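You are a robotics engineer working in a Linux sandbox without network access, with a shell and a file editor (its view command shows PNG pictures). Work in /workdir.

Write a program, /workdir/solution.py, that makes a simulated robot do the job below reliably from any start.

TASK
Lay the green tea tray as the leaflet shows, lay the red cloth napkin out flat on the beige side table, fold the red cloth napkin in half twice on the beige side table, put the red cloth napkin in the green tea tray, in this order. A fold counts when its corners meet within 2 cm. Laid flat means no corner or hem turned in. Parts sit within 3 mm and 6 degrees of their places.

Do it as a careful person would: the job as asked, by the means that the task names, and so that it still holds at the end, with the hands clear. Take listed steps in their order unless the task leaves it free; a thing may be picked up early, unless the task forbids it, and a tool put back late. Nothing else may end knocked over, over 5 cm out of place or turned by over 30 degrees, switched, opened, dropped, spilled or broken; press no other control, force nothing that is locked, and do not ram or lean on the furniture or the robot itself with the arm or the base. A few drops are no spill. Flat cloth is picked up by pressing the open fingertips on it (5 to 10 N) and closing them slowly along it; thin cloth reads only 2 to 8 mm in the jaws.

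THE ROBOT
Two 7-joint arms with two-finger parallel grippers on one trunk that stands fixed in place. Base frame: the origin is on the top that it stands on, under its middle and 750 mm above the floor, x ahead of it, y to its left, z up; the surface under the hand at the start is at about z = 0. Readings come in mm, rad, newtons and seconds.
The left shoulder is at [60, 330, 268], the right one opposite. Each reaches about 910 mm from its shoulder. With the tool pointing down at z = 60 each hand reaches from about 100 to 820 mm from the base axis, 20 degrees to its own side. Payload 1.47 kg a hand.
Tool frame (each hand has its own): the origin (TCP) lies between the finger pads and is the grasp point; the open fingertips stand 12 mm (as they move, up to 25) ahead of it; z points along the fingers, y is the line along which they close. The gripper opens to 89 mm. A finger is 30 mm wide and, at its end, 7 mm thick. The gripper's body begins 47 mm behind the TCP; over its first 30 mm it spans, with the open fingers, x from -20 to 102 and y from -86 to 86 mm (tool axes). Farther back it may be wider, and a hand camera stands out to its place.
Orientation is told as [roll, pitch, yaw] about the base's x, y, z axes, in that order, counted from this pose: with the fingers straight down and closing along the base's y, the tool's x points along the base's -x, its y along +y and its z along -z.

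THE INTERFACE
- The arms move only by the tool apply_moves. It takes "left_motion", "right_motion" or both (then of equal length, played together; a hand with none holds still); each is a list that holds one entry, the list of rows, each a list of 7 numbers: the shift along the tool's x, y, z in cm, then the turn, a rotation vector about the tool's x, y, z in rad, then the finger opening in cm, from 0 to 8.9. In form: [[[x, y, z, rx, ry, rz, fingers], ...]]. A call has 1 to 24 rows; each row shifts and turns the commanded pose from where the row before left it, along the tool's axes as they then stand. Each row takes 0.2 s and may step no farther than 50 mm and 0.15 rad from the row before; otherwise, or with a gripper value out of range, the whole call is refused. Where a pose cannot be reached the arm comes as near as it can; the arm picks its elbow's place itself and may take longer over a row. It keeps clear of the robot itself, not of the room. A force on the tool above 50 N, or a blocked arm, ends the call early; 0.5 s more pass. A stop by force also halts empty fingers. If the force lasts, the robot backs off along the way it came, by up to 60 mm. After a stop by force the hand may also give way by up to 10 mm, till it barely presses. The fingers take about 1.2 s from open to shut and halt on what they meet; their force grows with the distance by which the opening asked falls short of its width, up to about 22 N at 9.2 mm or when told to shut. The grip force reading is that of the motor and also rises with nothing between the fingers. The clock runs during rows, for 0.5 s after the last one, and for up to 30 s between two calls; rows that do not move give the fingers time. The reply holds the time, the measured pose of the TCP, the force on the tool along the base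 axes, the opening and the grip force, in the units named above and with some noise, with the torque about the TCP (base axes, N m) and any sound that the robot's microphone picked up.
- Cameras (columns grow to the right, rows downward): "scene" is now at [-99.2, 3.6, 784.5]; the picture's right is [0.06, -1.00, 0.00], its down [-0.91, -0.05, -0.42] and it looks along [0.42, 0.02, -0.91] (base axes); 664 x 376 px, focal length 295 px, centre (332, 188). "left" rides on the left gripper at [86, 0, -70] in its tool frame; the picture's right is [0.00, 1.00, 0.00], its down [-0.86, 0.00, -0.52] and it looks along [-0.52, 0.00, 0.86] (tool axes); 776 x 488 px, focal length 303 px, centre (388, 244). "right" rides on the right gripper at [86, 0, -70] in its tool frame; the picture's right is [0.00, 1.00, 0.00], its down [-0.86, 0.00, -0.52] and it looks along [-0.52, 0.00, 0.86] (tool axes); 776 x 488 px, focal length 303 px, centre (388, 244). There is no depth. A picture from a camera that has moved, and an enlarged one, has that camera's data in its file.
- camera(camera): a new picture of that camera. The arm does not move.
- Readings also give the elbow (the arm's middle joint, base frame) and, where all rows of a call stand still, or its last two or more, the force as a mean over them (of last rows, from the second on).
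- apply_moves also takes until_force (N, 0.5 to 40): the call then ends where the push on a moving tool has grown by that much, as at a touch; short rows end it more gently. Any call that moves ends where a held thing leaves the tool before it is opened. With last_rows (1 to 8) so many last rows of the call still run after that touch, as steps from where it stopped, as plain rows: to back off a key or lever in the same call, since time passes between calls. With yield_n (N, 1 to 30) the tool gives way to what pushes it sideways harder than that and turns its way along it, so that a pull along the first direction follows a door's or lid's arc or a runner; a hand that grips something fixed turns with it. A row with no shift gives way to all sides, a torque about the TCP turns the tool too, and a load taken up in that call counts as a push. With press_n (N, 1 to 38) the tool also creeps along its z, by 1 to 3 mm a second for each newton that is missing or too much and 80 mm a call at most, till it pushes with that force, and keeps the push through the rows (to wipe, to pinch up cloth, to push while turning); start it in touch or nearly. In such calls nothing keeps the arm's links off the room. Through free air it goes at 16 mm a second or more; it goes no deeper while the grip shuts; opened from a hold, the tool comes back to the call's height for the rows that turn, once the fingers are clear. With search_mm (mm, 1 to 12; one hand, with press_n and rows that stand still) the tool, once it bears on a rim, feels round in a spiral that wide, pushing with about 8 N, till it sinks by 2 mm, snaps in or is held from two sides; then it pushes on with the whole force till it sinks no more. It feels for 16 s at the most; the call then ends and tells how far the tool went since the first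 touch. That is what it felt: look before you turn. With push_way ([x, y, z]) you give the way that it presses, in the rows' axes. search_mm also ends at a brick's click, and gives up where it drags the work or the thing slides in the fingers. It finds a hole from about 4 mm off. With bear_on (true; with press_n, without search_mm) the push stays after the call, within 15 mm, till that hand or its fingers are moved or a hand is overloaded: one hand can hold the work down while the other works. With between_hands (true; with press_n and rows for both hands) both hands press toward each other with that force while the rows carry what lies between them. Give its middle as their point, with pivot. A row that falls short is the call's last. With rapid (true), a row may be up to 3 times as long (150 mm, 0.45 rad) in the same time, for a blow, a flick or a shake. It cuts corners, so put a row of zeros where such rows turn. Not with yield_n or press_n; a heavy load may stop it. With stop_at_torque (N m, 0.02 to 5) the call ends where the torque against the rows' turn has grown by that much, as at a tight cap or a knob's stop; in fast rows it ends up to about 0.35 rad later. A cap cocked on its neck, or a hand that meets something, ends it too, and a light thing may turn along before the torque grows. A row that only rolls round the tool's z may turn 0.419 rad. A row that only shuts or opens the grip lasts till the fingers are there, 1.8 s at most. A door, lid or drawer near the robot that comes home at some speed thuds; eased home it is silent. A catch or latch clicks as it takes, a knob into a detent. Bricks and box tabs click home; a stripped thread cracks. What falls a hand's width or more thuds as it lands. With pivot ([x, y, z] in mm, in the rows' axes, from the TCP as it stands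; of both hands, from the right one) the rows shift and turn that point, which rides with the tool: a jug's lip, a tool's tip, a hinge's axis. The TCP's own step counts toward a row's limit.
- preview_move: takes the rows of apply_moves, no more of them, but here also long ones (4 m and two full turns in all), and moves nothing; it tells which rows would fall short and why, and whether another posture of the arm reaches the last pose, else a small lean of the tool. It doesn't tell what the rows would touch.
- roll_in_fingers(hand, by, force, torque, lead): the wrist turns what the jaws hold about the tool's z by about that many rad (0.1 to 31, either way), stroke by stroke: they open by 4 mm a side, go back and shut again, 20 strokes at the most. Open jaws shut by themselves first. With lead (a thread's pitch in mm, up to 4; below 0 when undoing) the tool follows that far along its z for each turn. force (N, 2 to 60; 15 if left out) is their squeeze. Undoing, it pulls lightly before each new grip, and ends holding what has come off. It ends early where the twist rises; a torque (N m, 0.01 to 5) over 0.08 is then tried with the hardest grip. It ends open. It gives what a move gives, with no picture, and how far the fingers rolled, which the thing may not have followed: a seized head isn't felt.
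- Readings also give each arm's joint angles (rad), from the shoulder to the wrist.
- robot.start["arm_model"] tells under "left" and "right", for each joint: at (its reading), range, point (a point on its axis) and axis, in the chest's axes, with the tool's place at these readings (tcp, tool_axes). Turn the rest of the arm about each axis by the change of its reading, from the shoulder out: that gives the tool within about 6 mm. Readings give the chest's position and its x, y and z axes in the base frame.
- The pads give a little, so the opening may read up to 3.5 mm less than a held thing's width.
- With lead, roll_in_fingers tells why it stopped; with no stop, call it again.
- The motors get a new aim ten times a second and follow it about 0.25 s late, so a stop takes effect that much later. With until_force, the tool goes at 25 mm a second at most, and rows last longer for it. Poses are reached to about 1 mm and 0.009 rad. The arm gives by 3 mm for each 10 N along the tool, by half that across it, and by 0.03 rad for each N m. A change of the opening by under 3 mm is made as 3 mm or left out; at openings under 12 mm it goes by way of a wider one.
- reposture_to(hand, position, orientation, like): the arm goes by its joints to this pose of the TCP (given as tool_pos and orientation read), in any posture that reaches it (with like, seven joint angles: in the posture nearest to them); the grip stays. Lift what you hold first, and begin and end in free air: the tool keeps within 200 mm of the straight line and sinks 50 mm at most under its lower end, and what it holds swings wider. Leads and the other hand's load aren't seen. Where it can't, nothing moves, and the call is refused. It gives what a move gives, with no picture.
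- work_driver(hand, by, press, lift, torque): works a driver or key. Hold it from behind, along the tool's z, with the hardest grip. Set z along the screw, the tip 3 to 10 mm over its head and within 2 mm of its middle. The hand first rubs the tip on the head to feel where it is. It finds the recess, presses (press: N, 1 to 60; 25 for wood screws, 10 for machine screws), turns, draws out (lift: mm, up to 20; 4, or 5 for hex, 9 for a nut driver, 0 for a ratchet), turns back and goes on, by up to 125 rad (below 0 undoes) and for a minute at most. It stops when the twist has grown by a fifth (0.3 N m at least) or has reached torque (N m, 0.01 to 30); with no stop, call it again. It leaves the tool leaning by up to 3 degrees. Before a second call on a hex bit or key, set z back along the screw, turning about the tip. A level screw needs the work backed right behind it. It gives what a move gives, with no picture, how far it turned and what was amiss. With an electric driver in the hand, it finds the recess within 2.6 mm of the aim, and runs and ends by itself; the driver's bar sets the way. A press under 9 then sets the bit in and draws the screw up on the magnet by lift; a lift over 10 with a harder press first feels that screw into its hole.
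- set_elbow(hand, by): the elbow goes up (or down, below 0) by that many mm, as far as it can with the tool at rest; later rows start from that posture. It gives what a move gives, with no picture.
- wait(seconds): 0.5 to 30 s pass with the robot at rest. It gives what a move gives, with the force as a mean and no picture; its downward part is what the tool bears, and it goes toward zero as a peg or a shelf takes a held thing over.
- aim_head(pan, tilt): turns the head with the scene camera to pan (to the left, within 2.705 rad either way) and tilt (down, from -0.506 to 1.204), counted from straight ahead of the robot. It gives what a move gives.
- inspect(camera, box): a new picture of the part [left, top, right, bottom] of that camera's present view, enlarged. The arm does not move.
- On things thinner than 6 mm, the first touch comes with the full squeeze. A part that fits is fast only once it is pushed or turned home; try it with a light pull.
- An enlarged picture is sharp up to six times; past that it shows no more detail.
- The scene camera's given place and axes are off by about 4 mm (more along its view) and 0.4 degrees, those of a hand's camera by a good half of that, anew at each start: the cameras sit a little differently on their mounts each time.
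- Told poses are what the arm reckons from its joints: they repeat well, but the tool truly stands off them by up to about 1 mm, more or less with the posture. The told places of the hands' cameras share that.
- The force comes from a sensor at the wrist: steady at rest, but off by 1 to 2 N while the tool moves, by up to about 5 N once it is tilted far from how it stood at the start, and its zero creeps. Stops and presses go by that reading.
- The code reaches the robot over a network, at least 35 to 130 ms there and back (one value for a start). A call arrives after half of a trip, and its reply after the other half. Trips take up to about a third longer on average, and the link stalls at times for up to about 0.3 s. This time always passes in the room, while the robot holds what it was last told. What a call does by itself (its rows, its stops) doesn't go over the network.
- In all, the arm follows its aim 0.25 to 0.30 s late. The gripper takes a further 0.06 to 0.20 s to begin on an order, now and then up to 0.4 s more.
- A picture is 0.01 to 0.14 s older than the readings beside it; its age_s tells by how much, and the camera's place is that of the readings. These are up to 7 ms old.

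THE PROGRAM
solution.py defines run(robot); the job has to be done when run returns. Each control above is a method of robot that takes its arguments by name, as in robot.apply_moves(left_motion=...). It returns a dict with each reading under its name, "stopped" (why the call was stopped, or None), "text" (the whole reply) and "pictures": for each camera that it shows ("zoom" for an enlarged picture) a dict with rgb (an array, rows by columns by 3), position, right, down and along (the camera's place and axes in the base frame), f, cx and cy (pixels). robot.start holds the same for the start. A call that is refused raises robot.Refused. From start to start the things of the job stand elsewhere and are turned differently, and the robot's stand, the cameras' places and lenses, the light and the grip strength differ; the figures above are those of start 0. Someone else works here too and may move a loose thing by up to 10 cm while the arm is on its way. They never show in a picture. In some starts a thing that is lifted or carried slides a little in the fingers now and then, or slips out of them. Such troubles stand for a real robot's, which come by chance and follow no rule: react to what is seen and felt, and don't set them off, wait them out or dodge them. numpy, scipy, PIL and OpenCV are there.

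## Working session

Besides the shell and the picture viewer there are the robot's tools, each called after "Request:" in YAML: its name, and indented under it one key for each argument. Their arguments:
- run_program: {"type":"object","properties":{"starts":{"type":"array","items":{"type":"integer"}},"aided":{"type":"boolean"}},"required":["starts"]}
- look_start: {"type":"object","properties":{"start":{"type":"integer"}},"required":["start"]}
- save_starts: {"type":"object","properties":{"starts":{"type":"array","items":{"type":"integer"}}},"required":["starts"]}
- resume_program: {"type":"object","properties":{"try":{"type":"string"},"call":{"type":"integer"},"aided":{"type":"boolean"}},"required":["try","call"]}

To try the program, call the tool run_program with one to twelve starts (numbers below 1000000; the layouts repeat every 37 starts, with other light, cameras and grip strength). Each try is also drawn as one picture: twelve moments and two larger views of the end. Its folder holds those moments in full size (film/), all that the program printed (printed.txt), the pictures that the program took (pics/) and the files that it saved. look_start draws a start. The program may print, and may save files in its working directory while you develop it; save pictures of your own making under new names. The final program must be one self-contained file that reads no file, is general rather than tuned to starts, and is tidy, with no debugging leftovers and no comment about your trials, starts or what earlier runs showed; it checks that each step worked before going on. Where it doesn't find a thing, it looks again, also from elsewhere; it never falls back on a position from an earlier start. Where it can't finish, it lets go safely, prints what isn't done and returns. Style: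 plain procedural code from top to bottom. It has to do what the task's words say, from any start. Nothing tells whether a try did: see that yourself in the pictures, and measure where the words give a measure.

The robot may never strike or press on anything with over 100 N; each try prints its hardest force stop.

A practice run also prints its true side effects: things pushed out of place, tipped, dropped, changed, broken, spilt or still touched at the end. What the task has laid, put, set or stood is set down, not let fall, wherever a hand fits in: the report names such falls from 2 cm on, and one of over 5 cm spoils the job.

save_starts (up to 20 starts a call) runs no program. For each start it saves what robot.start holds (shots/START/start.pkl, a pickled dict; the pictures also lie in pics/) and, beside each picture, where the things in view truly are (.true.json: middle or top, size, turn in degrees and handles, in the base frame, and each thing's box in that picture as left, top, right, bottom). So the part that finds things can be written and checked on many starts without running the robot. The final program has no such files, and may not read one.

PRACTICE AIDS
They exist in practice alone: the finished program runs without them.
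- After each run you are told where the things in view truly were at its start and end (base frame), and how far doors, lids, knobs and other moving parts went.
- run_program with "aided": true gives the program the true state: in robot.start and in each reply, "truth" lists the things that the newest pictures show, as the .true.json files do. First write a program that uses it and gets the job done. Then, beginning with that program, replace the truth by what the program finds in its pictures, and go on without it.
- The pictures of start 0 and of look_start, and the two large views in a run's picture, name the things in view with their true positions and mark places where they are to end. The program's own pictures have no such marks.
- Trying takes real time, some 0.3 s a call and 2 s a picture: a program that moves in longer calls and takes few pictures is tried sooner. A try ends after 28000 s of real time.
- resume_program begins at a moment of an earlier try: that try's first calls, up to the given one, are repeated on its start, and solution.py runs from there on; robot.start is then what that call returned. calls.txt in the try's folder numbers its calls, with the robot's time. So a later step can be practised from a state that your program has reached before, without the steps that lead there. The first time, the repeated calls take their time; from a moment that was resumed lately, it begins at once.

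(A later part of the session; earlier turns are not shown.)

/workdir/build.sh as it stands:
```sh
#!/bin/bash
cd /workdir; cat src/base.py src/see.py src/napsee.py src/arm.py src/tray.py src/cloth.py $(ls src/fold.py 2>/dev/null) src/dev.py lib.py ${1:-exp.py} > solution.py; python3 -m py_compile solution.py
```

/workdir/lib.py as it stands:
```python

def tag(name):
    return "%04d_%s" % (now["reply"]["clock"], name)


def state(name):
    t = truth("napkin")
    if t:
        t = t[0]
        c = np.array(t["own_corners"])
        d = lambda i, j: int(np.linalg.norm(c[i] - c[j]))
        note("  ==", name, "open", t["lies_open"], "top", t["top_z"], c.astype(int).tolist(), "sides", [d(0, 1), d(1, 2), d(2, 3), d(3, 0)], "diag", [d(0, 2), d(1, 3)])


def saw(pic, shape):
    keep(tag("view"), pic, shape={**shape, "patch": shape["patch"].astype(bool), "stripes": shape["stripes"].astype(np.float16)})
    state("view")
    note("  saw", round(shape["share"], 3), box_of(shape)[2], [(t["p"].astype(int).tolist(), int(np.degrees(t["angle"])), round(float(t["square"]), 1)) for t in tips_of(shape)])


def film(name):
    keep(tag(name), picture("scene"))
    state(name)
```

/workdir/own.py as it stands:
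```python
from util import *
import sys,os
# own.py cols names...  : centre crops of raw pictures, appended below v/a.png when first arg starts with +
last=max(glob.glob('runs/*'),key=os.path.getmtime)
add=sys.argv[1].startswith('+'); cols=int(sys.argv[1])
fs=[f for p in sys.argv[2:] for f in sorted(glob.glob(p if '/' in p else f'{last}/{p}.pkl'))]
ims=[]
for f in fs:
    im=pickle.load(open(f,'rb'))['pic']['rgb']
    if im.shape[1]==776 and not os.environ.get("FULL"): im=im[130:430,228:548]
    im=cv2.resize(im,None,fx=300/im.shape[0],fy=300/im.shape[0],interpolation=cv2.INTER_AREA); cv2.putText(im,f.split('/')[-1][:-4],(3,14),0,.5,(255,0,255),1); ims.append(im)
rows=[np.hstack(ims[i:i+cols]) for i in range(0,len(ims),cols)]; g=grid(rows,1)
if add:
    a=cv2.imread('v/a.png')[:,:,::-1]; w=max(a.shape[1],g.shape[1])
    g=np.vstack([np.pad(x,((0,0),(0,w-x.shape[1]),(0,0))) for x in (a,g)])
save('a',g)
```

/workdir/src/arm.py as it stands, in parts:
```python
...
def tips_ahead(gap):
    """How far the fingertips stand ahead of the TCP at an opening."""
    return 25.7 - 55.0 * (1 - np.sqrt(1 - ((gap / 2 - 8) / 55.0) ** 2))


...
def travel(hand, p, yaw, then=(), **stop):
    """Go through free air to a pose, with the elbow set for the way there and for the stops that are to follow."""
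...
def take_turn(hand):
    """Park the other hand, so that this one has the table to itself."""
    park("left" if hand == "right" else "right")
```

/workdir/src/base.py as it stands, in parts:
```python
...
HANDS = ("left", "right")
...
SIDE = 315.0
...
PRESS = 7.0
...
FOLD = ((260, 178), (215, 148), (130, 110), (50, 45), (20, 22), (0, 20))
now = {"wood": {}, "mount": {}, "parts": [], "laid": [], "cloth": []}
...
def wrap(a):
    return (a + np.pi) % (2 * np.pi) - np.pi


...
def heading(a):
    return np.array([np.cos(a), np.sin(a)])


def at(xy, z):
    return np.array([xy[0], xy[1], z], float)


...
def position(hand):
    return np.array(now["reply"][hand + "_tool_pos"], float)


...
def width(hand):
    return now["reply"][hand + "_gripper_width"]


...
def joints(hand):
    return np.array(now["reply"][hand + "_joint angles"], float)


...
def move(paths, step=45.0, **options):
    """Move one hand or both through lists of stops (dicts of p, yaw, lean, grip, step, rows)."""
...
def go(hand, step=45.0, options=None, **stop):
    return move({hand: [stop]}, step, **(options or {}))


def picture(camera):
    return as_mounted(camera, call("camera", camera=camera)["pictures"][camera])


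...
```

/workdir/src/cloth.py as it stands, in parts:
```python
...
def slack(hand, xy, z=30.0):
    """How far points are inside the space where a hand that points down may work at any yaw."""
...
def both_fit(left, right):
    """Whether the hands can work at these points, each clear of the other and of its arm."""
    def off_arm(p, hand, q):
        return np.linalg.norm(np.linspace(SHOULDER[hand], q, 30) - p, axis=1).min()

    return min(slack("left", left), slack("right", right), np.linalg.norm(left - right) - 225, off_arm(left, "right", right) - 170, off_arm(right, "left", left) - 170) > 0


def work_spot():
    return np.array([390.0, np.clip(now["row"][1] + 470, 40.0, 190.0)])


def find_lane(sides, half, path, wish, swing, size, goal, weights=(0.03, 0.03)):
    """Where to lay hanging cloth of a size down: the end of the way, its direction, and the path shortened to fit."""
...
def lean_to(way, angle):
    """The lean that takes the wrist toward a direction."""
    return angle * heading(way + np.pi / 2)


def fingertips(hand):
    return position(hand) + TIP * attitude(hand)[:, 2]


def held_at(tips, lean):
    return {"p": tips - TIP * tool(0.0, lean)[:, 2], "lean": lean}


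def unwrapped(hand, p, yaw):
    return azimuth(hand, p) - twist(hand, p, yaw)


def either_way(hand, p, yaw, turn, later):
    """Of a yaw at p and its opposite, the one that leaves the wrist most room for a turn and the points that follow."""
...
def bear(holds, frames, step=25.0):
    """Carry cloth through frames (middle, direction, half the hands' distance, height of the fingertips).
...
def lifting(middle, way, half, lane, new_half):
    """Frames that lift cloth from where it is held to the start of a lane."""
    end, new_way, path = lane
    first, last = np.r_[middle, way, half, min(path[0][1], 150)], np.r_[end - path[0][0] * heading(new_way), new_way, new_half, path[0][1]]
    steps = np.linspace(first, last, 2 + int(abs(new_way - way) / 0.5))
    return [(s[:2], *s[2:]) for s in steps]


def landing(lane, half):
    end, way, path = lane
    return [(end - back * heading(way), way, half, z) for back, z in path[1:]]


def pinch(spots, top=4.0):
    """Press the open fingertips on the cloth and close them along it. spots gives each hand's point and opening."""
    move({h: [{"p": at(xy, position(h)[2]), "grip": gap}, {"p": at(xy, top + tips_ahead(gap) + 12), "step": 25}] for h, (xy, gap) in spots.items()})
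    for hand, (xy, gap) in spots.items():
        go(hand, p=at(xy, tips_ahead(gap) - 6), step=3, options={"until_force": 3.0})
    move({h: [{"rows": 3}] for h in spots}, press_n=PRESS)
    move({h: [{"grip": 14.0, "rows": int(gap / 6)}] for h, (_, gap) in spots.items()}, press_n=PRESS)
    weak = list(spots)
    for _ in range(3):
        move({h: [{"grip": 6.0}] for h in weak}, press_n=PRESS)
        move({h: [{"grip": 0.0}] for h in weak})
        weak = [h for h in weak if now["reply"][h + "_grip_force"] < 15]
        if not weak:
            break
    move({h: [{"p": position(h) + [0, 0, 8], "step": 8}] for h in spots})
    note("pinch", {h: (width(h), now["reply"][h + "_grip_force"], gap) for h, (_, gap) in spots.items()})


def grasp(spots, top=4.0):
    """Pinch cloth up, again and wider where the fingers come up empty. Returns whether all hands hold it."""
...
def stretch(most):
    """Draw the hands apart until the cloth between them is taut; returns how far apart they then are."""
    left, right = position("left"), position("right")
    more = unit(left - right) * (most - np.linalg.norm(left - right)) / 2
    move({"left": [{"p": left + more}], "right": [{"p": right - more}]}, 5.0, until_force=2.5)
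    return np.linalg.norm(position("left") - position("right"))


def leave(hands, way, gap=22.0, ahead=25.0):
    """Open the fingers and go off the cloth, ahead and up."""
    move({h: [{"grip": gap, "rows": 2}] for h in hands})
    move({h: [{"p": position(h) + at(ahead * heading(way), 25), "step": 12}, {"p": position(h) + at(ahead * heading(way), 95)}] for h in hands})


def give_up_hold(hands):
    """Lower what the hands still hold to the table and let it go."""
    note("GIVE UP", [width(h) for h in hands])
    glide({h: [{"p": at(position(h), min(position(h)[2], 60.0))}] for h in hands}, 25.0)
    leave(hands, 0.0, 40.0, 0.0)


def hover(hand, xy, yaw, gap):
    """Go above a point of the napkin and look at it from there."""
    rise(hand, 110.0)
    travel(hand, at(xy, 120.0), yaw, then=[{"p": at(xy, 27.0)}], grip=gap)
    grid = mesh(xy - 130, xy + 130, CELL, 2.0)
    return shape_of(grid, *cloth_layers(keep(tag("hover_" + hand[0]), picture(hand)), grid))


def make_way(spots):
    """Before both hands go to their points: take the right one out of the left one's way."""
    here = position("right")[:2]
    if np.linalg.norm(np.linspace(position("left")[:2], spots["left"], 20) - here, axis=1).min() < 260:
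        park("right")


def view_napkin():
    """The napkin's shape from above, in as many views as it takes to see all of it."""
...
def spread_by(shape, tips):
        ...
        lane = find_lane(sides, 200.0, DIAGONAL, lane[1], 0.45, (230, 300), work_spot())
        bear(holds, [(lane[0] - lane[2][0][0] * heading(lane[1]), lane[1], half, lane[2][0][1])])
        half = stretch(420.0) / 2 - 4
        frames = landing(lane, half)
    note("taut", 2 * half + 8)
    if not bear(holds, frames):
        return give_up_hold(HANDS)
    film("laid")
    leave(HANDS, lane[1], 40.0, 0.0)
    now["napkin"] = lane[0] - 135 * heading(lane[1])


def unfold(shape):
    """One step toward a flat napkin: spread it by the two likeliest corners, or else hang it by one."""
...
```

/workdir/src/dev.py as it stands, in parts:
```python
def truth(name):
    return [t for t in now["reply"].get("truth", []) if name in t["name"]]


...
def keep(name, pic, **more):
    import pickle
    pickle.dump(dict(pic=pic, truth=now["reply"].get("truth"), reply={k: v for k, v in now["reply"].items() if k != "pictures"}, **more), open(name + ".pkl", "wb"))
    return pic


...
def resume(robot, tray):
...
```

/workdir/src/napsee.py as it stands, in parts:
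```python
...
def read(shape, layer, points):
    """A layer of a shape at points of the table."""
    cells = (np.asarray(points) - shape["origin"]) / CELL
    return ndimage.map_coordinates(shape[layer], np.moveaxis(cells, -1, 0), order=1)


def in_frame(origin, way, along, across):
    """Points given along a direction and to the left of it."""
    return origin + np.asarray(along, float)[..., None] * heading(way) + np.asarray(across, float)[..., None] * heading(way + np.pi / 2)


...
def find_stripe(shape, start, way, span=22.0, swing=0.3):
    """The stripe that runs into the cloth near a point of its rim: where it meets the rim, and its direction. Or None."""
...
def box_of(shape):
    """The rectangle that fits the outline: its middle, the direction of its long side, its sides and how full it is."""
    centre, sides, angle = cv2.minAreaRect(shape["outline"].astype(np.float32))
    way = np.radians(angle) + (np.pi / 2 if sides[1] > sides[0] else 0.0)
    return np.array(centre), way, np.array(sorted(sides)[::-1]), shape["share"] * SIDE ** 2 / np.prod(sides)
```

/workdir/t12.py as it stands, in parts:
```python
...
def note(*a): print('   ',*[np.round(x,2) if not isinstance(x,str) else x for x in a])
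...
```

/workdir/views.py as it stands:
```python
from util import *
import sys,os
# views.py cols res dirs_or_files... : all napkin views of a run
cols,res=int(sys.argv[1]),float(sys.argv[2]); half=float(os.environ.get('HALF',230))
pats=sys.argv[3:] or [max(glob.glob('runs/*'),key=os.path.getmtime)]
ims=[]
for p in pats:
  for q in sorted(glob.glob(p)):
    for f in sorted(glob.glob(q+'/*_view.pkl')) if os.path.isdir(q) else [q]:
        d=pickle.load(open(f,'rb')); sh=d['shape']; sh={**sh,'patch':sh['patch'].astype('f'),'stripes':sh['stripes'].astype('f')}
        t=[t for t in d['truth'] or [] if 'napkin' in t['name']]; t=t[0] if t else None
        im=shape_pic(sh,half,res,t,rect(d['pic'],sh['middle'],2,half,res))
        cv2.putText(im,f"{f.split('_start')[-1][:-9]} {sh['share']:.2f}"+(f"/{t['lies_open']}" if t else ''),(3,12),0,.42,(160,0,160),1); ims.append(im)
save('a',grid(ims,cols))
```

View /workdir/v/a.png

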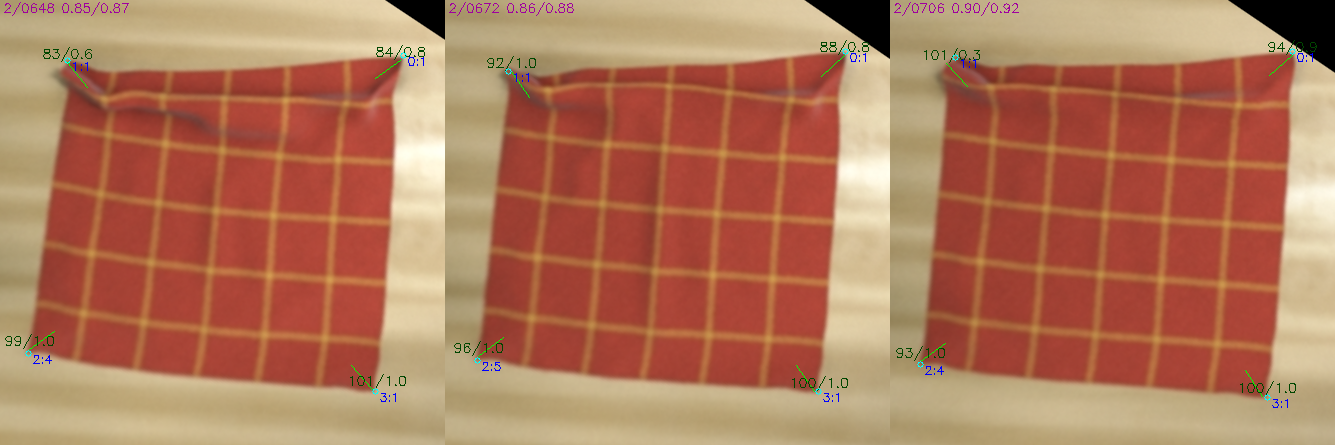

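```bash
cd /workdir
python3 - <<'E'
s=open('src/cloth.py').read()
s=s.replace('''def give_up_hold(hands):''','''def press_down(hands, press):
    """Bring the fingertips down on the cloth and press."""
    for hand in hands:
        go(hand, p=at(position(hand), tips_ahead(width(hand)) - 6), step=3, options={"until_force": 3.0})
    move({h: [{"rows": 3}] for h in hands}, press_n=press)


def unpinch(hands, gap):
    """Open the fingers along the table, which spreads the pinched ridge out again, and lift them."""
    press_down(hands, 5.0)
    move({h: [{"grip": gap, "rows": int(gap / 6)}, {"rows": 2}] for h in hands}, press_n=5.0)
    move({h: [{"p": position(h) + [0, 0, 20], "step": 10}, {"p": position(h) + [0, 0, 90]}] for h in hands})


def give_up_hold(hands):''')
s=s.replace('''    for hand, (xy, gap) in spots.items():
        go(hand, p=at(xy, tips_ahead(gap) - 6), step=3, options={"until_force": 3.0})
    move({h: [{"rows": 3}] for h in spots}, press_n=PRESS)
''','''    press_down(spots, PRESS)
''')
s=s.replace('''    leave(HANDS, lane[1], 40.0, 0.0)
    now["napkin"] = lane[0] - 135''','''    unpinch(HANDS, 50.0)
    now["napkin"] = lane[0] - 135''')
open('src/cloth.py','w').write(s)
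E
cat > src/fold.py <<'E'

# ---------------------------------------------------------------- folding the napkin and putting it in the tray

def closer_stripe(hand, stripe, inset, yaw, gap):
    """Hover over the end of a stripe and find it again from there; None if it has gone."""
    shape = hover(hand, stripe[0] + inset * heading(stripe[1]), yaw, gap)
    return None if shape is None else find_stripe(shape, *stripe, 12.0, 0.12)


def fold_once(shape):
    """Pinch up both ends of the middle stripe, let the halves hang side by side and lay them down."""
    middle, line, _, _ = box_of(shape)
    line = np.pi / 2 + wrap(4 * line) / 4
    sides, way, spots, holds = {"left": 1, "right": -1}, line - np.pi / 2, {}, {}
    stripes = {h: find_stripe(shape, middle + s * SIDE / 2 * heading(line), way - s * np.pi / 2) for h, s in sides.items()}
    if any(s is None for s in stripes.values()) or not both_fit(*(p + 13 * heading(w) for p, w in stripes.values())):
        return False
    lane = find_lane(sides, 146.0, FOLD, 0.0, 0.3, (SIDE / 2, SIDE), work_spot())
    make_way({"left": stripes["left"][0]})
    for hand, side in sides.items():
        later = [in_frame(lane[0], lane[1], -back, side * 146.0) for back in (0, lane[2][0][0])]
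        yaw = either_way(hand, stripes[hand][0], line, lane[1] - way, later)
        stripe = closer_stripe(hand, stripes[hand], 13.0, yaw, 38.0)
        if stripe is None:
            return False
        spots[hand], holds[hand] = stripe[0] + 13 * heading(stripe[1]) - 2 * heading(way), (side, yaw - way, 0.0)
    middle, half = (spots["left"] + spots["right"]) / 2, np.linalg.norm(spots["left"] - spots["right"]) / 2
    if grasp({h: (spots[h], 38.0) for h in HANDS}) and bear(holds, lifting(middle, way, half - 1, lane, half - 2)):
        half = stretch(320.0) / 2 - 3
        leaves("hang1", lane[1])
        if bear(holds, landing(lane, half)):
            leave(HANDS, lane[1])
            now["napkin"] = lane[0] - 75 * heading(lane[1])
            return True
    give_up_hold(HANDS)
    return False


def tray_lane():
    """The x at which the folded napkin lies clear of the tray's rim and of the tea things."""
    return now["row"][0] - 140


def pinch_both_layers(xy, across):
    """Pinch the open edge of the strip with the right hand, again a little aside where the ridge does not close up."""
    for shift in (0.0, 5.0, -5.0):
        pinch({"right": (xy + shift * heading(across), 68.0)})
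        if 1.4 < width("right") < 6:
            return True
        unpinch(["right"], 68.0)
    return False


def fold_again(strip):
    """Pinch up the strip's middle, at its open edge and at its spine, and lay the halves down toward the tray."""
    middle, line, (_, breadth), _ = box_of(strip)
    way = wrap(2 * line + np.pi) / 2 - np.pi / 2
    inward, sides = way + np.pi / 2, {"left": 1, "right": -1}
    edge = find_stripe(strip, middle - breadth / 2 * heading(inward), inward)
    if edge is None or abs(inward) > 0.5 or min(slack(h, middle + s * 64 * heading(inward)) for h, s in sides.items()) < 0:
        return False
    lane = find_lane(sides, 63.0, FOLD, -np.pi / 2, 0.3, (SIDE / 2, SIDE / 2), (tray_lane(), now["row"][1] + 330), (0.15, 0.01))
    take_turn("right")
    yaws = {h: unwrapped(h, middle, inward + (s + 1) * np.pi / 2) for h, s in sides.items()}
    edge = closer_stripe("right", edge, 15.0, yaws["right"], 68.0)
    if edge is None or not pinch_both_layers(edge[0] + 15 * heading(edge[1]) - now["bias"] * heading(way), way):
        return False
    leaves("pinched", way)
    open_end = fingertips("right")
    move({"right": [held_at(open_end, lean_to(way, 0.5))]})
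    spine = open_end[:2] + max(breadth - 30, 122) * heading(edge[1])
    travel("left", at(spine - 110 * heading(way) + 25 * heading(inward), 140.0), yaws["left"], then=[{"p": at(spine, 27.0)}], grip=58.0)
    move({"left": [{"p": at(spine + 20 * heading(inward), 90.0)}, {"p": at(spine, 70.0)}]}, 12.0, until_force=6.0)
    holds = {h: (s, yaws[h] - way, now["leans"][h]) for h, s in sides.items()}
    middle, half = (open_end[:2] + spine) / 2, np.linalg.norm(spine - open_end[:2]) / 2
    way += wrap(edge[1] - inward)
    if grasp({"left": (spine, 58.0)}) and bear(holds, [(middle, way, half, 10.0)] + lifting(middle, way, half, lane, half)):
        leaves("hang2", lane[1])
        if bear(holds, landing(lane, half)):
            leaves("laid2", lane[1])
            leave(HANDS, lane[1])
            now["napkin"], now["ahead"] = lane[0] - 75 * heading(lane[1]), lane[1]
            return True
    give_up_hold(HANDS)
    return False
E
cat >> lib.py <<'E'


def leaves(name, way):
    keep(tag(name), picture("scene"))
    t = truth("napkin")
    if t:
        c = np.array(t[0]["own_corners"])
        d = c[:, :2] - fingertips("right")[:2]
        note("  ==", name, "along", (d @ heading(way)).round().astype(int), "across", (d @ heading(way + np.pi / 2)).round().astype(int), "z", c[:, 2].astype(int), "tips z", [round(fingertips(h)[2]) for h in HANDS], "w", [width(h) for h in HANDS])
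E
cat > exp.py <<'E'
def run(robot):
    resume(robot, (372, -434))
    now["napkin"] = np.array([435.0, 80.0])
    now["bias"], now["leans"] = 0.0, {"left": -0.05, "right": 0.45}
    unfold(view_napkin())
    shape = view_napkin()
    if fold_once(shape):
        if fold_again(view_napkin()):
            view_napkin()
E
./build.sh
```

```text
(no output)
```

Request:
resume_program:
  try: "022_start2"
  call: 392
  aided: true

```text
start 2: the program ran to its end; ended at 859 s after 120 calls; force stops 0; side effects: none; picture: runs/062_start2/film.png
truly, at the start (base frame, mm): wooden cup holder middle [394.0, 416.0, 8.0], turned -95.0 degrees; white tea beaker middle [663.0, 183.0, 38.0], turned -81.0 degrees; wooden cup holder middle [434.0, 253.0, 8.0], turned -144.0 degrees; white tea beaker middle [650.0, 344.0, 38.0], turned 70.0 degrees; brass sugar pot middle [401.0, 145.0, 24.0], turned -94.0 degrees; sugar pot lid middle [567.0, 171.0, 15.0], turned -111.0 degrees; red cloth napkin middle [244.0, 211.0, 25.0], its own corners [[282.0, 228.0, 1.0], [317.0, 132.0, 1.0], [291.0, 229.0, 40.0], [139.0, 255.0, 2.0]], 19% lying open; beige side table top [347.0, -104.0, 0.0], turned -90.0 degrees; tea tray top [372.0, -434.0, 4.0], turned -90.0 degrees; green tea tray middle [372.0, -434.0, 10.0], turned -90.0 degrees
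truly, at the end (base frame, mm): wooden cup holder middle [479.0, -356.0, 12.0], turned -35.0 degrees; white tea beaker middle [481.0, -513.0, 47.0], turned 13.0 degrees; wooden cup holder middle [480.0, -513.0, 12.0], turned -64.0 degrees; white tea beaker middle [480.0, -355.0, 47.0], turned 142.0 degrees; brass sugar pot middle [480.0, -434.0, 28.0], turned 172.0 degrees; sugar pot lid middle [480.0, -434.0, 60.0], turned 156.0 degrees; red cloth napkin middle [339.0, -102.0, 6.0], its own corners [[289.0, 3.0, 1.0], [277.0, -26.0, 1.0], [275.0, -29.0, 8.0], [264.0, -61.0, 10.0]], 29% lying open; beige side table top [347.0, -104.0, 0.0], turned -90.0 degrees; tea tray top [373.0, -434.0, 4.0], turned -90.0 degrees; green tea tray middle [373.0, -434.0, 10.0], turned -90.0 degrees; tea tray leaflet middle [649.0, -489.0, 133.0], turned -91.0 degrees
```

```bash
cd /workdir; cat runs/062_start2/log.txt | cut -c1-210; HALF=200 python3 views.py 4 1.1; python3 own.py +4 '*hang*' '*laid*'
```

```text
649   == view open 0.87 top 26.0 [[576, -88, 1], [572, 214, 1], [308, 249, 4], [274, -63, 1]] sides [302, 266, 313, 303] diag [430, 406]
649   saw 0.85 [313.73 297.62] [([569, 214], 83, 0.6), ([572, -85], 84, 0.7), ([311, 248], 99, 1.0), ([275, -59], 102, 1.0)]
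649 SPREAD 2.8 [array([311.86, 248.65]), array([275.91, -59.71])]
649 lane [210.   6.] 3.44 (370.0, 308) free 1.85 lies -6.67
649 elbow left 3.3 20.14 [436.3  79.7 410. ] [ 0.3  -0.24  0.24  1.82  0.07  1.36 -0.06] [ 0.   -0.26  0.48  1.82  0.15  1.36 -0.12]
673 pinch {'left': (1.9, 22.0, 42.0), 'right': (0.0, 15.9, 42.0)}
703 pinch {'right': (1.9, 19.3, 50.0)}
709   == taut open 0.15 top 320.0 [[589, -31, 40], [562, 276, 55], [500, 257, 313], [594, -32, 288]] sides [308, 266, 304, 248] diag [406, 387]
709 taut 270.36
716   == laid open 0.85 top 23.0 [[512, -85, 1], [432, 222, 13], [148, 143, 12], [248, -122, 1]] sides [317, 294, 283, 266] diag [429, 390]
727 STOP apply_moves stopped in row 4 (left hand): the arm was blocked (forearm on something outside); the commanded pose is now the measured one
727 TEXT apply_moves ['the left forearm leant on something, up to 40 N']
732 STOP apply_moves stopped in row 1 (left hand): the arm was blocked (forearm on something outside); the commanded pose is now the measured one
732 TEXT apply_moves ['the left forearm leant on something, up to 32 N']
732 elbow left -12.14 12.16 [169.9 130.6 112.8] [ 0.49 -0.9   0.68  2.98  0.61  1.02  0.13] [ 0.31 -1.04  0.87  2.96  0.8   1.15 -0.02]
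736   == view open 0.9 top 18.0 [[512, -84, 1], [434, 222, 12], [149, 140, 5], [238, -121, 1]] sides [315, 296, 275, 276] diag [426, 395]
736   saw 0.88 [315.11 298.44] [([435, 223], 93, 1.0), ([151, 143], 99, 0.8), ([508, -83], 101, 1.0), ([241, -136], 132, 0.1)]
736 lane [460.  26.] -0.15 (260.0, 178) free 9.51 lies 25.23
738 elbow right 18.53 23.0 [ 330.  -468.6  321.4] [ 0.12 -0.68 -0.41  2.3  -0.26  1.47  0.04] [-0.31 -0.61 -0.11  2.31 -0.07  1.43 -0.16]
759 pinch {'left': (1.9, 22.6, 38.0), 'right': (1.9, 22.2, 38.0)}
759 elbow left -18.89 14.02 [288.5 169.6  30.9] [ 0.02 -0.21  0.68  2.92  0.34  0.4  -0.95] [-0.29 -0.29  1.06  2.9   0.61  0.45 -1.13]
766   == hang1 along [  0   9 -12   1] across [-13 301 301   6] z [36 43 40 49] tips z [179, 177] w [1.9, 1.9]
780 elbow left 16.53 22.71 [505.4 163.7 138.8] [-0.35  0.17  0.73  2.15 -0.15  0.86 -1.25] [ 0.47  0.13 -0.12  2.16  0.02  0.85 -1.38]
784   == view open 0.5 top 15.0 [[303, -110, 5], [351, 201, 1], [350, 200, 6], [319, -89, 3]] sides [314, 5, 290, 26] diag [313, 291]
784   saw 0.47 [317.1  152.65] [([497, 182], 92, 1.0), ([446, -130], 94, 1.0), ([352, 202], 100, 1.0), ([304, -107], 101, 1.0)]
784 lane [ 340. -184.] -1.57 (260.0, 178) free 42.42 lies 36.56
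784 elbow left -3.12 21.06 [386.5  37.4 409.8] [ 0.53 -0.28  0.17  1.85  0.06  1.36 -0.04] [ 0.23 -0.3   0.41  1.85  0.14  1.37 -0.12]
812 pinch {'right': (2.7, 21.7, 68.0)}
812   == pinched along [ 140 -119 -117  106] across [-22 -29 -32 -11] z [7 1 6 2] tips z [296, 7] w [88.9, 2.7]
837 pinch {'left': (12.2, 14.0, 58.0)}
841   == hang2 along [  9  -4 -23   1] across [ -6  -6 -15  -2] z [18 55 59 65] tips z [178, 178] w [12.2, 2.7]
847 TEXT apply_moves ["right hand out of reach, approached as far as the arm can: row 5 (row 5: the arm would meet the robot's body; short by 11.0 mm and 0.0 rad)"]
848 TEXT apply_moves ["right hand out of reach, approached as far as the arm can: row 1 (row 1: the arm would meet the robot's body; short by 24.0 mm and 0.0 rad)"]
848 elbow right 7.5 11.5 [ 279.2 -136.5   73.5] [-1.6   1.58  1.55  2.94 -1.48  1.14 -1.83] None
849 TEXT apply_moves ["right hand out of reach, approached as far as the arm can: row 1 (row 1: the arm would meet the robot's body; short by 22.0 mm and 0.0 rad)"]
849   == laid2 along [-131 -102 -100  -63] across [  9  -3  -5 -12] z [1 1 9 6] tips z [29, 52] w [12.2, 2.7]
851 TEXT apply_moves ["right hand out of reach, approached as far as the arm can: row 1 (row 1: the arm would meet the robot's body; short by 12.0 mm and 0.0 rad)"]
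852 elbow right 0.98 4.98 [ 279.  -136.3  140.6] [-1.53  1.71  1.86  2.89 -1.24  1.33 -1.77] None
858   == view open 0.29 top 25.0 [[289, 3, 1], [277, -26, 1], [275, -29, 8], [264, -61, 10]] sides [31, 7, 33, 69] diag [35, 38]
858   saw 0.27 [187.5 166.5] [([263, -186], 97, 0.9), ([292, 2], 104, 0.3), ([415, -174], 114, 0.8), ([421, -36], 119, 0.7)]
```

View /workdir/v/a.png

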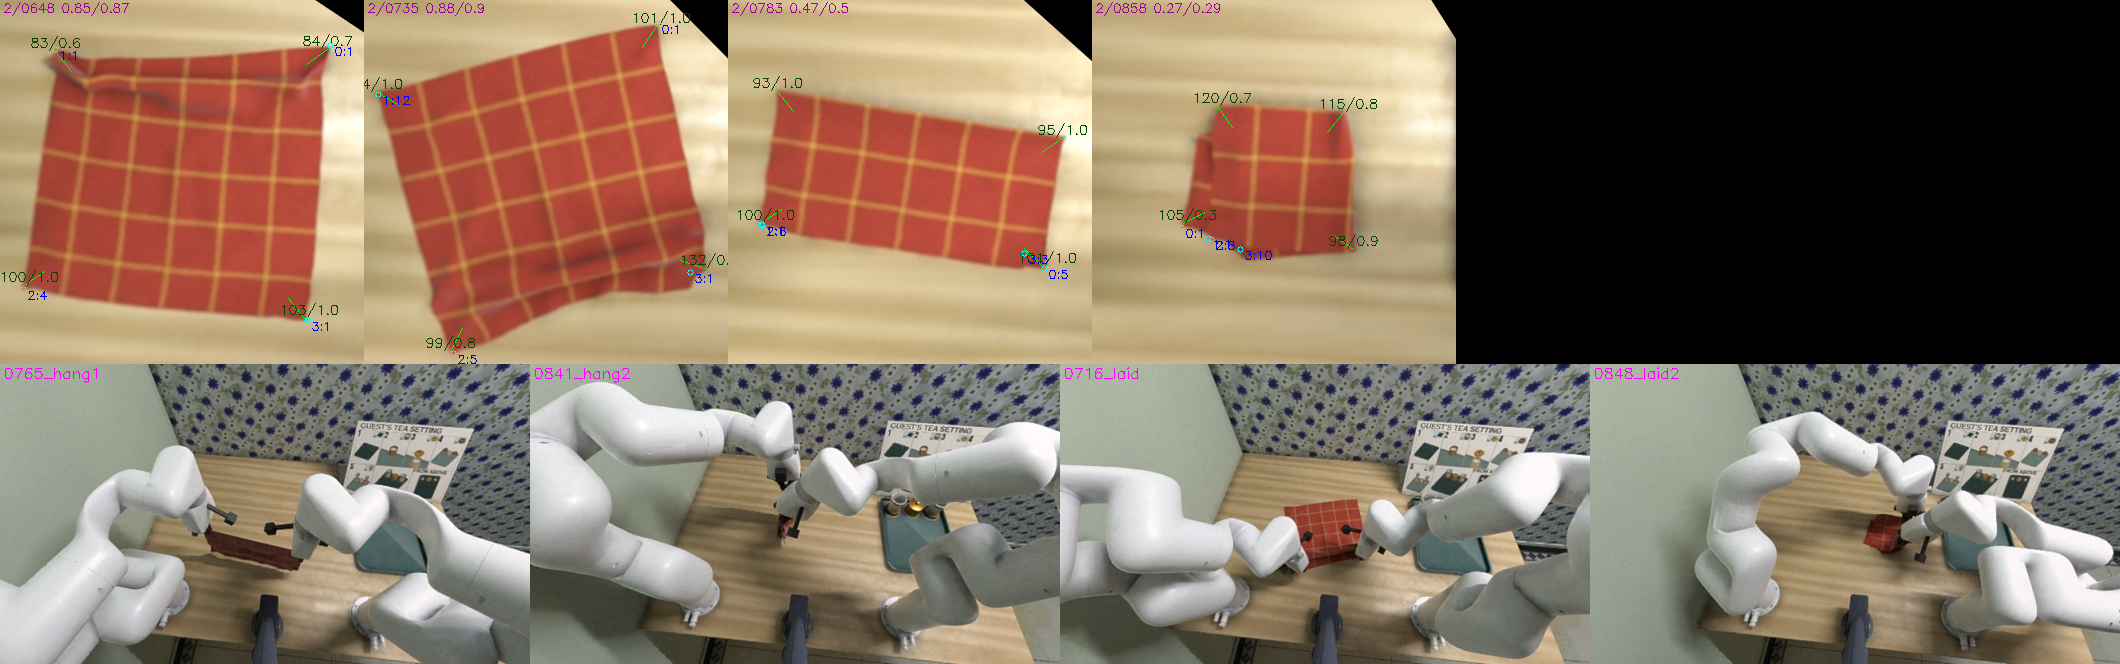

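```bash
cd /workdir && ls runs/018_start2 | head -30; cat runs/018_start2/printed.txt | cut -c1-250; python3 - <<'E'
import json
for r in ('018','022'):
    print(r)
    for l in open(f'/workdir/runs/{r}_start2/joints.txt'):
        x=json.loads(l)
        if x[2][2]<70 or x[8][2]<70: print(x[1],[round(v) for v in x[2]],round(x[3][2],2),x[7],'|',[round(v) for v in x[8]],round(x[9][2],2),x[13])
E
cat runs/022_start2/printed.txt | cut -c1-250
```

```text
c0.pkl
c1.pkl
c1_laid.pkl
c1_own_left.pkl
c1_own_right.pkl
c1_taut.pkl
calls.txt
film
film.png
joints.txt
log.txt
pics
printed.txt
solution.py
c0 nap [[582, -82, 1], [557, 215, 20], [362, 264, 5], [275, -39, 1]] top 34.0 open 0.81 {}
pinch left inset 28 rel -26 w 2.3 [376.1, 239.0, 25.8] 534.3
pinch right inset 28 rel 32 w 2.3 [298.4, -20.8, 25.8] 551.6
taut 290.4000688705152 [ 0.2 -2.2 -0.6] [0.  2.2 0.1] 1.9 1.5 stopped in row 4 (left hand): the force on the tool changed by as much as was asked; the commanded pose now lies on the row's line, as far along as the tool got
c1_taut nap [[541, -83, 58], [599, 215, 86], [551, 228, 340], [551, -86, 314]] top 351.0 open 0.1 {}
c1_laid nap [[547, -97, 1], [532, 211, 21], [263, 222, 7], [290, -82, 0]] top 21.0 open 0.9 {}
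c1 nap [[547, -96, 1], [534, 211, 21], [243, 216, 4], [291, -79, 2]] top 21.0 open 0.92 {}
575.0
018
524.3 [375, 239, 39] -1.53 36.1 | [328, -470, 319] 1.46 39.9
526.2 [376, 239, 26] -1.53 36.1 | [328, -470, 319] 1.46 39.9
527.2 [376, 239, 26] -1.53 36.5 | [328, -470, 319] 1.46 39.9
534.3 [376, 239, 26] -1.53 2.3 | [328, -470, 319] 1.46 39.9
536.2 [376, 239, 26] -1.53 1.9 | [328, -470, 319] 1.46 39.9
539.8 [376, 239, 26] -1.53 1.9 | [299, -23, 121] 1.16 39.9
541.4 [377, 239, 26] -1.53 1.9 | [297, -23, 40] 1.16 36.1
543.4 [376, 239, 26] -1.53 1.9 | [298, -23, 26] 1.16 36.1
544.4 [376, 239, 26] -1.53 1.9 | [298, -22, 26] 1.16 36.1
551.6 [376, 239, 26] -1.53 1.9 | [298, -21, 26] 1.16 2.3
566.0 [309, 201, 60] -1.24 1.9 | [311, -81, 60] 1.45 1.5
567.1 [270, 201, 32] -1.24 1.9 | [270, -81, 33] 1.45 1.5
569.0 [270, 201, 32] -1.24 39.9 | [270, -81, 33] 1.45 39.5
022
585.6 [514, 189, 37] -2.36 39.9 | [527, -78, 37] 2.36 39.5
587.5 [514, 189, 26] -2.36 39.9 | [527, -78, 37] 2.36 39.5
589.5 [514, 189, 26] -2.36 39.9 | [527, -77, 26] 2.36 36.9
590.7 [516, 188, 25] -2.36 40.7 | [527, -77, 26] 2.36 36.9
594.9 [516, 188, 26] -2.35 10.3 | [528, -76, 26] 2.36 10.3
600.5 [516, 189, 26] -2.36 1.1 | [528, -77, 26] 2.36 2.7
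602.5 [513, 190, 38] -2.36 0.8 | [527, -78, 38] 2.36 1.9
603.9 [513, 190, 38] -2.36 45.6 | [527, -78, 38] 2.36 1.9
604.8 [514, 189, 36] -2.36 45.6 | [527, -78, 38] 2.36 1.9
606.5 [514, 188, 25] -2.36 45.6 | [527, -78, 38] 2.36 1.9
607.7 [515, 188, 25] -2.36 46.4 | [527, -78, 38] 2.36 1.9
610.5 [515, 188, 26] -2.36 12.9 | [527, -78, 38] 2.36 1.9
616.1 [515, 188, 26] -2.36 2.7 | [527, -78, 38] 2.36 2.3
617.5 [512, 190, 37] -2.36 2.7 | [527, -78, 38] 2.36 2.3
632.6 [551, 192, 55] -2.42 1.9 | [550, -73, 55] 2.3 1.9
633.6 [551, 192, 34] -2.42 1.9 | [549, -72, 31] 2.3 1.9
636.4 [550, 192, 35] -2.42 36.1 | [549, -72, 31] 2.3 36.1
pinched {'left': (0.8, 0.0, [512.9, 189.7, 37.7]), 'right': (1.9, 3.2, [527.3, -78.2, 37.9])} 602.5
pinched {'left': (2.7, 3.2, [512.0, 189.7, 37.4])} 617.5
taut 272.80502194791063 [251.4 196.8 365.3] [249.9 -76.  366. ] 1.9 2.3
d1_taut nap [[266, -93, 338], [281, 207, 327], [264, 216, 91], [234, -71, 86]] top 352.0 open 0.15 {}
[550.7 192.5  34.4] [549.3 -72.1  30.7]
d1_laid nap [[565, -89, 2], [578, 204, 9], [308, 249, 4], [274, -63, 1]] top 24.0 open 0.85 {}
d1 nap [[576, -88, 1], [572, 214, 1], [308, 249, 4], [274, -63, 1]] top 26.0 open 0.87 {}
644.8
```

```bash
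cd /workdir && for r in 054 055 057 058 059 060; do echo "== $r"; grep -v "^pinched t\|GRIPPED" runs/${r}_start2/printed.txt | cut -c1-150; done
```

```text
== 054
wide intake top 79 lower 67 [[331, -46, 1], [558, -1, 12], [572, 5, 1], [333, -37, 1]]
span 83.60428570767355
both intake top 73 lower 61 [[325, -31, 1], [558, 12, 13], [572, 21, 1], [327, -22, 1]]
hang nap [[438, 23, 50], [464, 20, 60], [447, 29, 43], [439, 23, 50]] top 221.0 open 0.1 {}
laid nap [[426, -5, 4], [458, 6, 1], [422, 18, 2], [426, 6, 6]] top 66.0 open 0.22 {}
done nap [[424, -6, 5], [457, 5, 1], [422, 18, 3], [425, 6, 7]] top 42.0 open 0.26 {}
== 055
seed intake top 43 lower 42 [[306, -26, 2], [569, 18, 13], [578, 20, 1], [313, -21, 1]]
released intake top 36 lower 36 [[305, -27, 2], [575, 20, 14], [583, 22, 1], [312, -21, 1]]
edge intake top 72 lower 56 [[324, -39, 1], [558, 4, 13], [575, 11, 1], [325, -31, 1]]
span 98.94402214548049
both intake top 70 lower 55 [[321, -28, 1], [557, 14, 14], [572, 22, 1], [320, -20, 1]]
hang nap [[410, -5, 63], [450, 13, 64], [438, 22, 43], [417, 4, 58]] top 218.0 open 0.09 {}
laid nap [[430, -16, 1], [453, 25, 1], [423, 12, 1], [430, -9, 3]] top 63.0 open 0.21 {}
done nap [[427, -15, 1], [454, 25, 1], [422, 13, 1], [428, -8, 3]] top 35.0 open 0.26 {}
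== 057
wide intake top 72 lower 63 [[325, -45, 2], [559, -2, 13], [573, 5, 1], [330, -38, 1]]
span 119.99999999999923
both intake top 65 lower 52 [[320, -27, 2], [561, 16, 15], [577, 23, 1], [323, -23, 1]]
apart -0.19675020821202682
hang nap [[357, -16, 49], [392, -3, 55], [381, -1, 36], [355, -7, 49]] top 204.0 open 0.09 {}
laid nap [[428, -13, 2], [451, -7, 1], [425, -1, 2], [433, -8, 2]] top 49.0 open 0.21 {}
done nap [[428, -13, 2], [451, -7, 1], [425, -1, 2], [433, -8, 2]] top 28.0 open 0.26 {}
== 058
105 nap [[310, -26, 5], [344, 2, 5], [333, -10, 1], [315, -19, 8]] top 77.0 open 0.2 {}
150 nap [[346, -26, 1], [366, -15, 1], [342, -12, 2], [350, -20, 1]] top 51.0 open 0.21 {}
175 nap [[370, -22, 1], [389, -12, 1], [366, -9, 2], [374, -16, 1]] top 49.0 open 0.21 {}
230 nap [[426, -16, 1], [445, -5, 1], [421, -2, 2], [429, -10, 1]] top 49.0 open 0.21 {}
290 nap [[485, -8, 1], [504, 2, 1], [480, 6, 2], [488, -2, 1]] top 49.0 open 0.21 {}
320 nap [[512, -4, 2], [532, 6, 1], [508, 10, 2], [516, 2, 1]] top 43.0 open 0.21 {}
laid nap [[512, -4, 2], [532, 6, 1], [508, 10, 2], [516, 2, 1]] top 43.0 open 0.21 {}
done nap [[512, -3, 2], [532, 6, 1], [508, 10, 2], [516, 3, 2]] top 31.0 open 0.26 {}
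== 059
(-155, 153, -0.25, 0.25) nap [[270, -31, 26], [300, -12, 27], [288, -9, 9], [266, -19, 24]] top 177.0 open 0.07 {}
(np.float64(1.701871804576595), array([-0.03,  0.25])) [284.2   -7.22 151.88]
(-115, 113, -0.2, 0.3) nap [[273, -30, 1], [320, -5, 1], [285, -9, 1], [276, -18, 2]] top 138.0 open 0.13 {}
(np.float64(1.703), array([-0.04,  0.29])) [324.28  -0.52 113.24]
(-55, 53, 0, 0.5) nap [[280, -28, 1], [312, 13, 6], [285, -7, 1], [286, -18, 2]] top 79.0 open 0.2 {}
(np.float64(1.7040277626153926), array([-0.06,  0.5 ])) [382.42   6.06  52.97]
(-10, 27, 0.2, 0.7) nap [[306, -21, 1], [327, 17, 7], [302, -4, 1], [306, -15, 2]] top 51.0 open 0.23 {}
(np.float64(1.7039015128221087), array([-0.1,  0.7])) [427.45  12.27  27.37]
(10, 20, 0.3, 0.8) nap [[325, -19, 1], [341, 18, 5], [316, -2, 1], [324, -14, 2]] top 43.0 open 0.24 {}
(np.float64(1.698), array([-0.1 ,  0.79])) [447.99  15.12  19.41]
laid nap [[325, -19, 1], [341, 19, 5], [316, -2, 1], [324, -13, 2]] top 43.0 open 0.24 {}
done nap [[325, -19, 1], [341, 19, 5], [316, -2, 1], [324, -14, 2]] top 27.0 open 0.26 {}
== 060
wide intake top 55 lower 43 [[316, -40, 1], [567, 4, 13], [581, 14, 1], [318, -31, 1]]
leaves [-115.  139.  154. -112.]
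hang nap [[276, -9, 54], [312, -8, 47], [275, 34, 1], [262, 38, 34]] top 204.0 open 0.09 {}
0 along [ 0. 24. -5. -4.] across [ 0. -8. 39. 48.] z [39. 30.  1. 21.] max 63
60 along [  0.  23. -50. -28.] across [  0. -10.  35.  41.] z [16.  7.  3.  6.] max 86
150 along [  0.   5. -53. -26.] across [ 0. -8. 46. 46.] z [1. 1. 5. 5.] max 79
230 along [  0.   6. -49. -20.] across [ 0. -8. 54. 49.] z [7. 1. 3. 8.] max 83
260 along [  0.   2. -51. -21.] across [ 0. -6. 58. 51.] z [7. 1. 3. 8.] max 84
280 along [  0.   0. -51. -22.] across [ 0. -6. 58. 50.] z [6. 1. 4. 8.] max 83
laid nap [[428, 6, 6], [430, 0, 1], [370, 58, 4], [400, 54, 8]] top 40.0 open 0.26 {}
done nap [[427, 6, 7], [429, 0, 1], [370, 58, 4], [400, 53, 8]] top 37.0 open 0.3 {}
done along [  0.   1. -50. -21.] across [ 0. -6. 58. 50.] z [7. 1. 4. 8.] max 83
```

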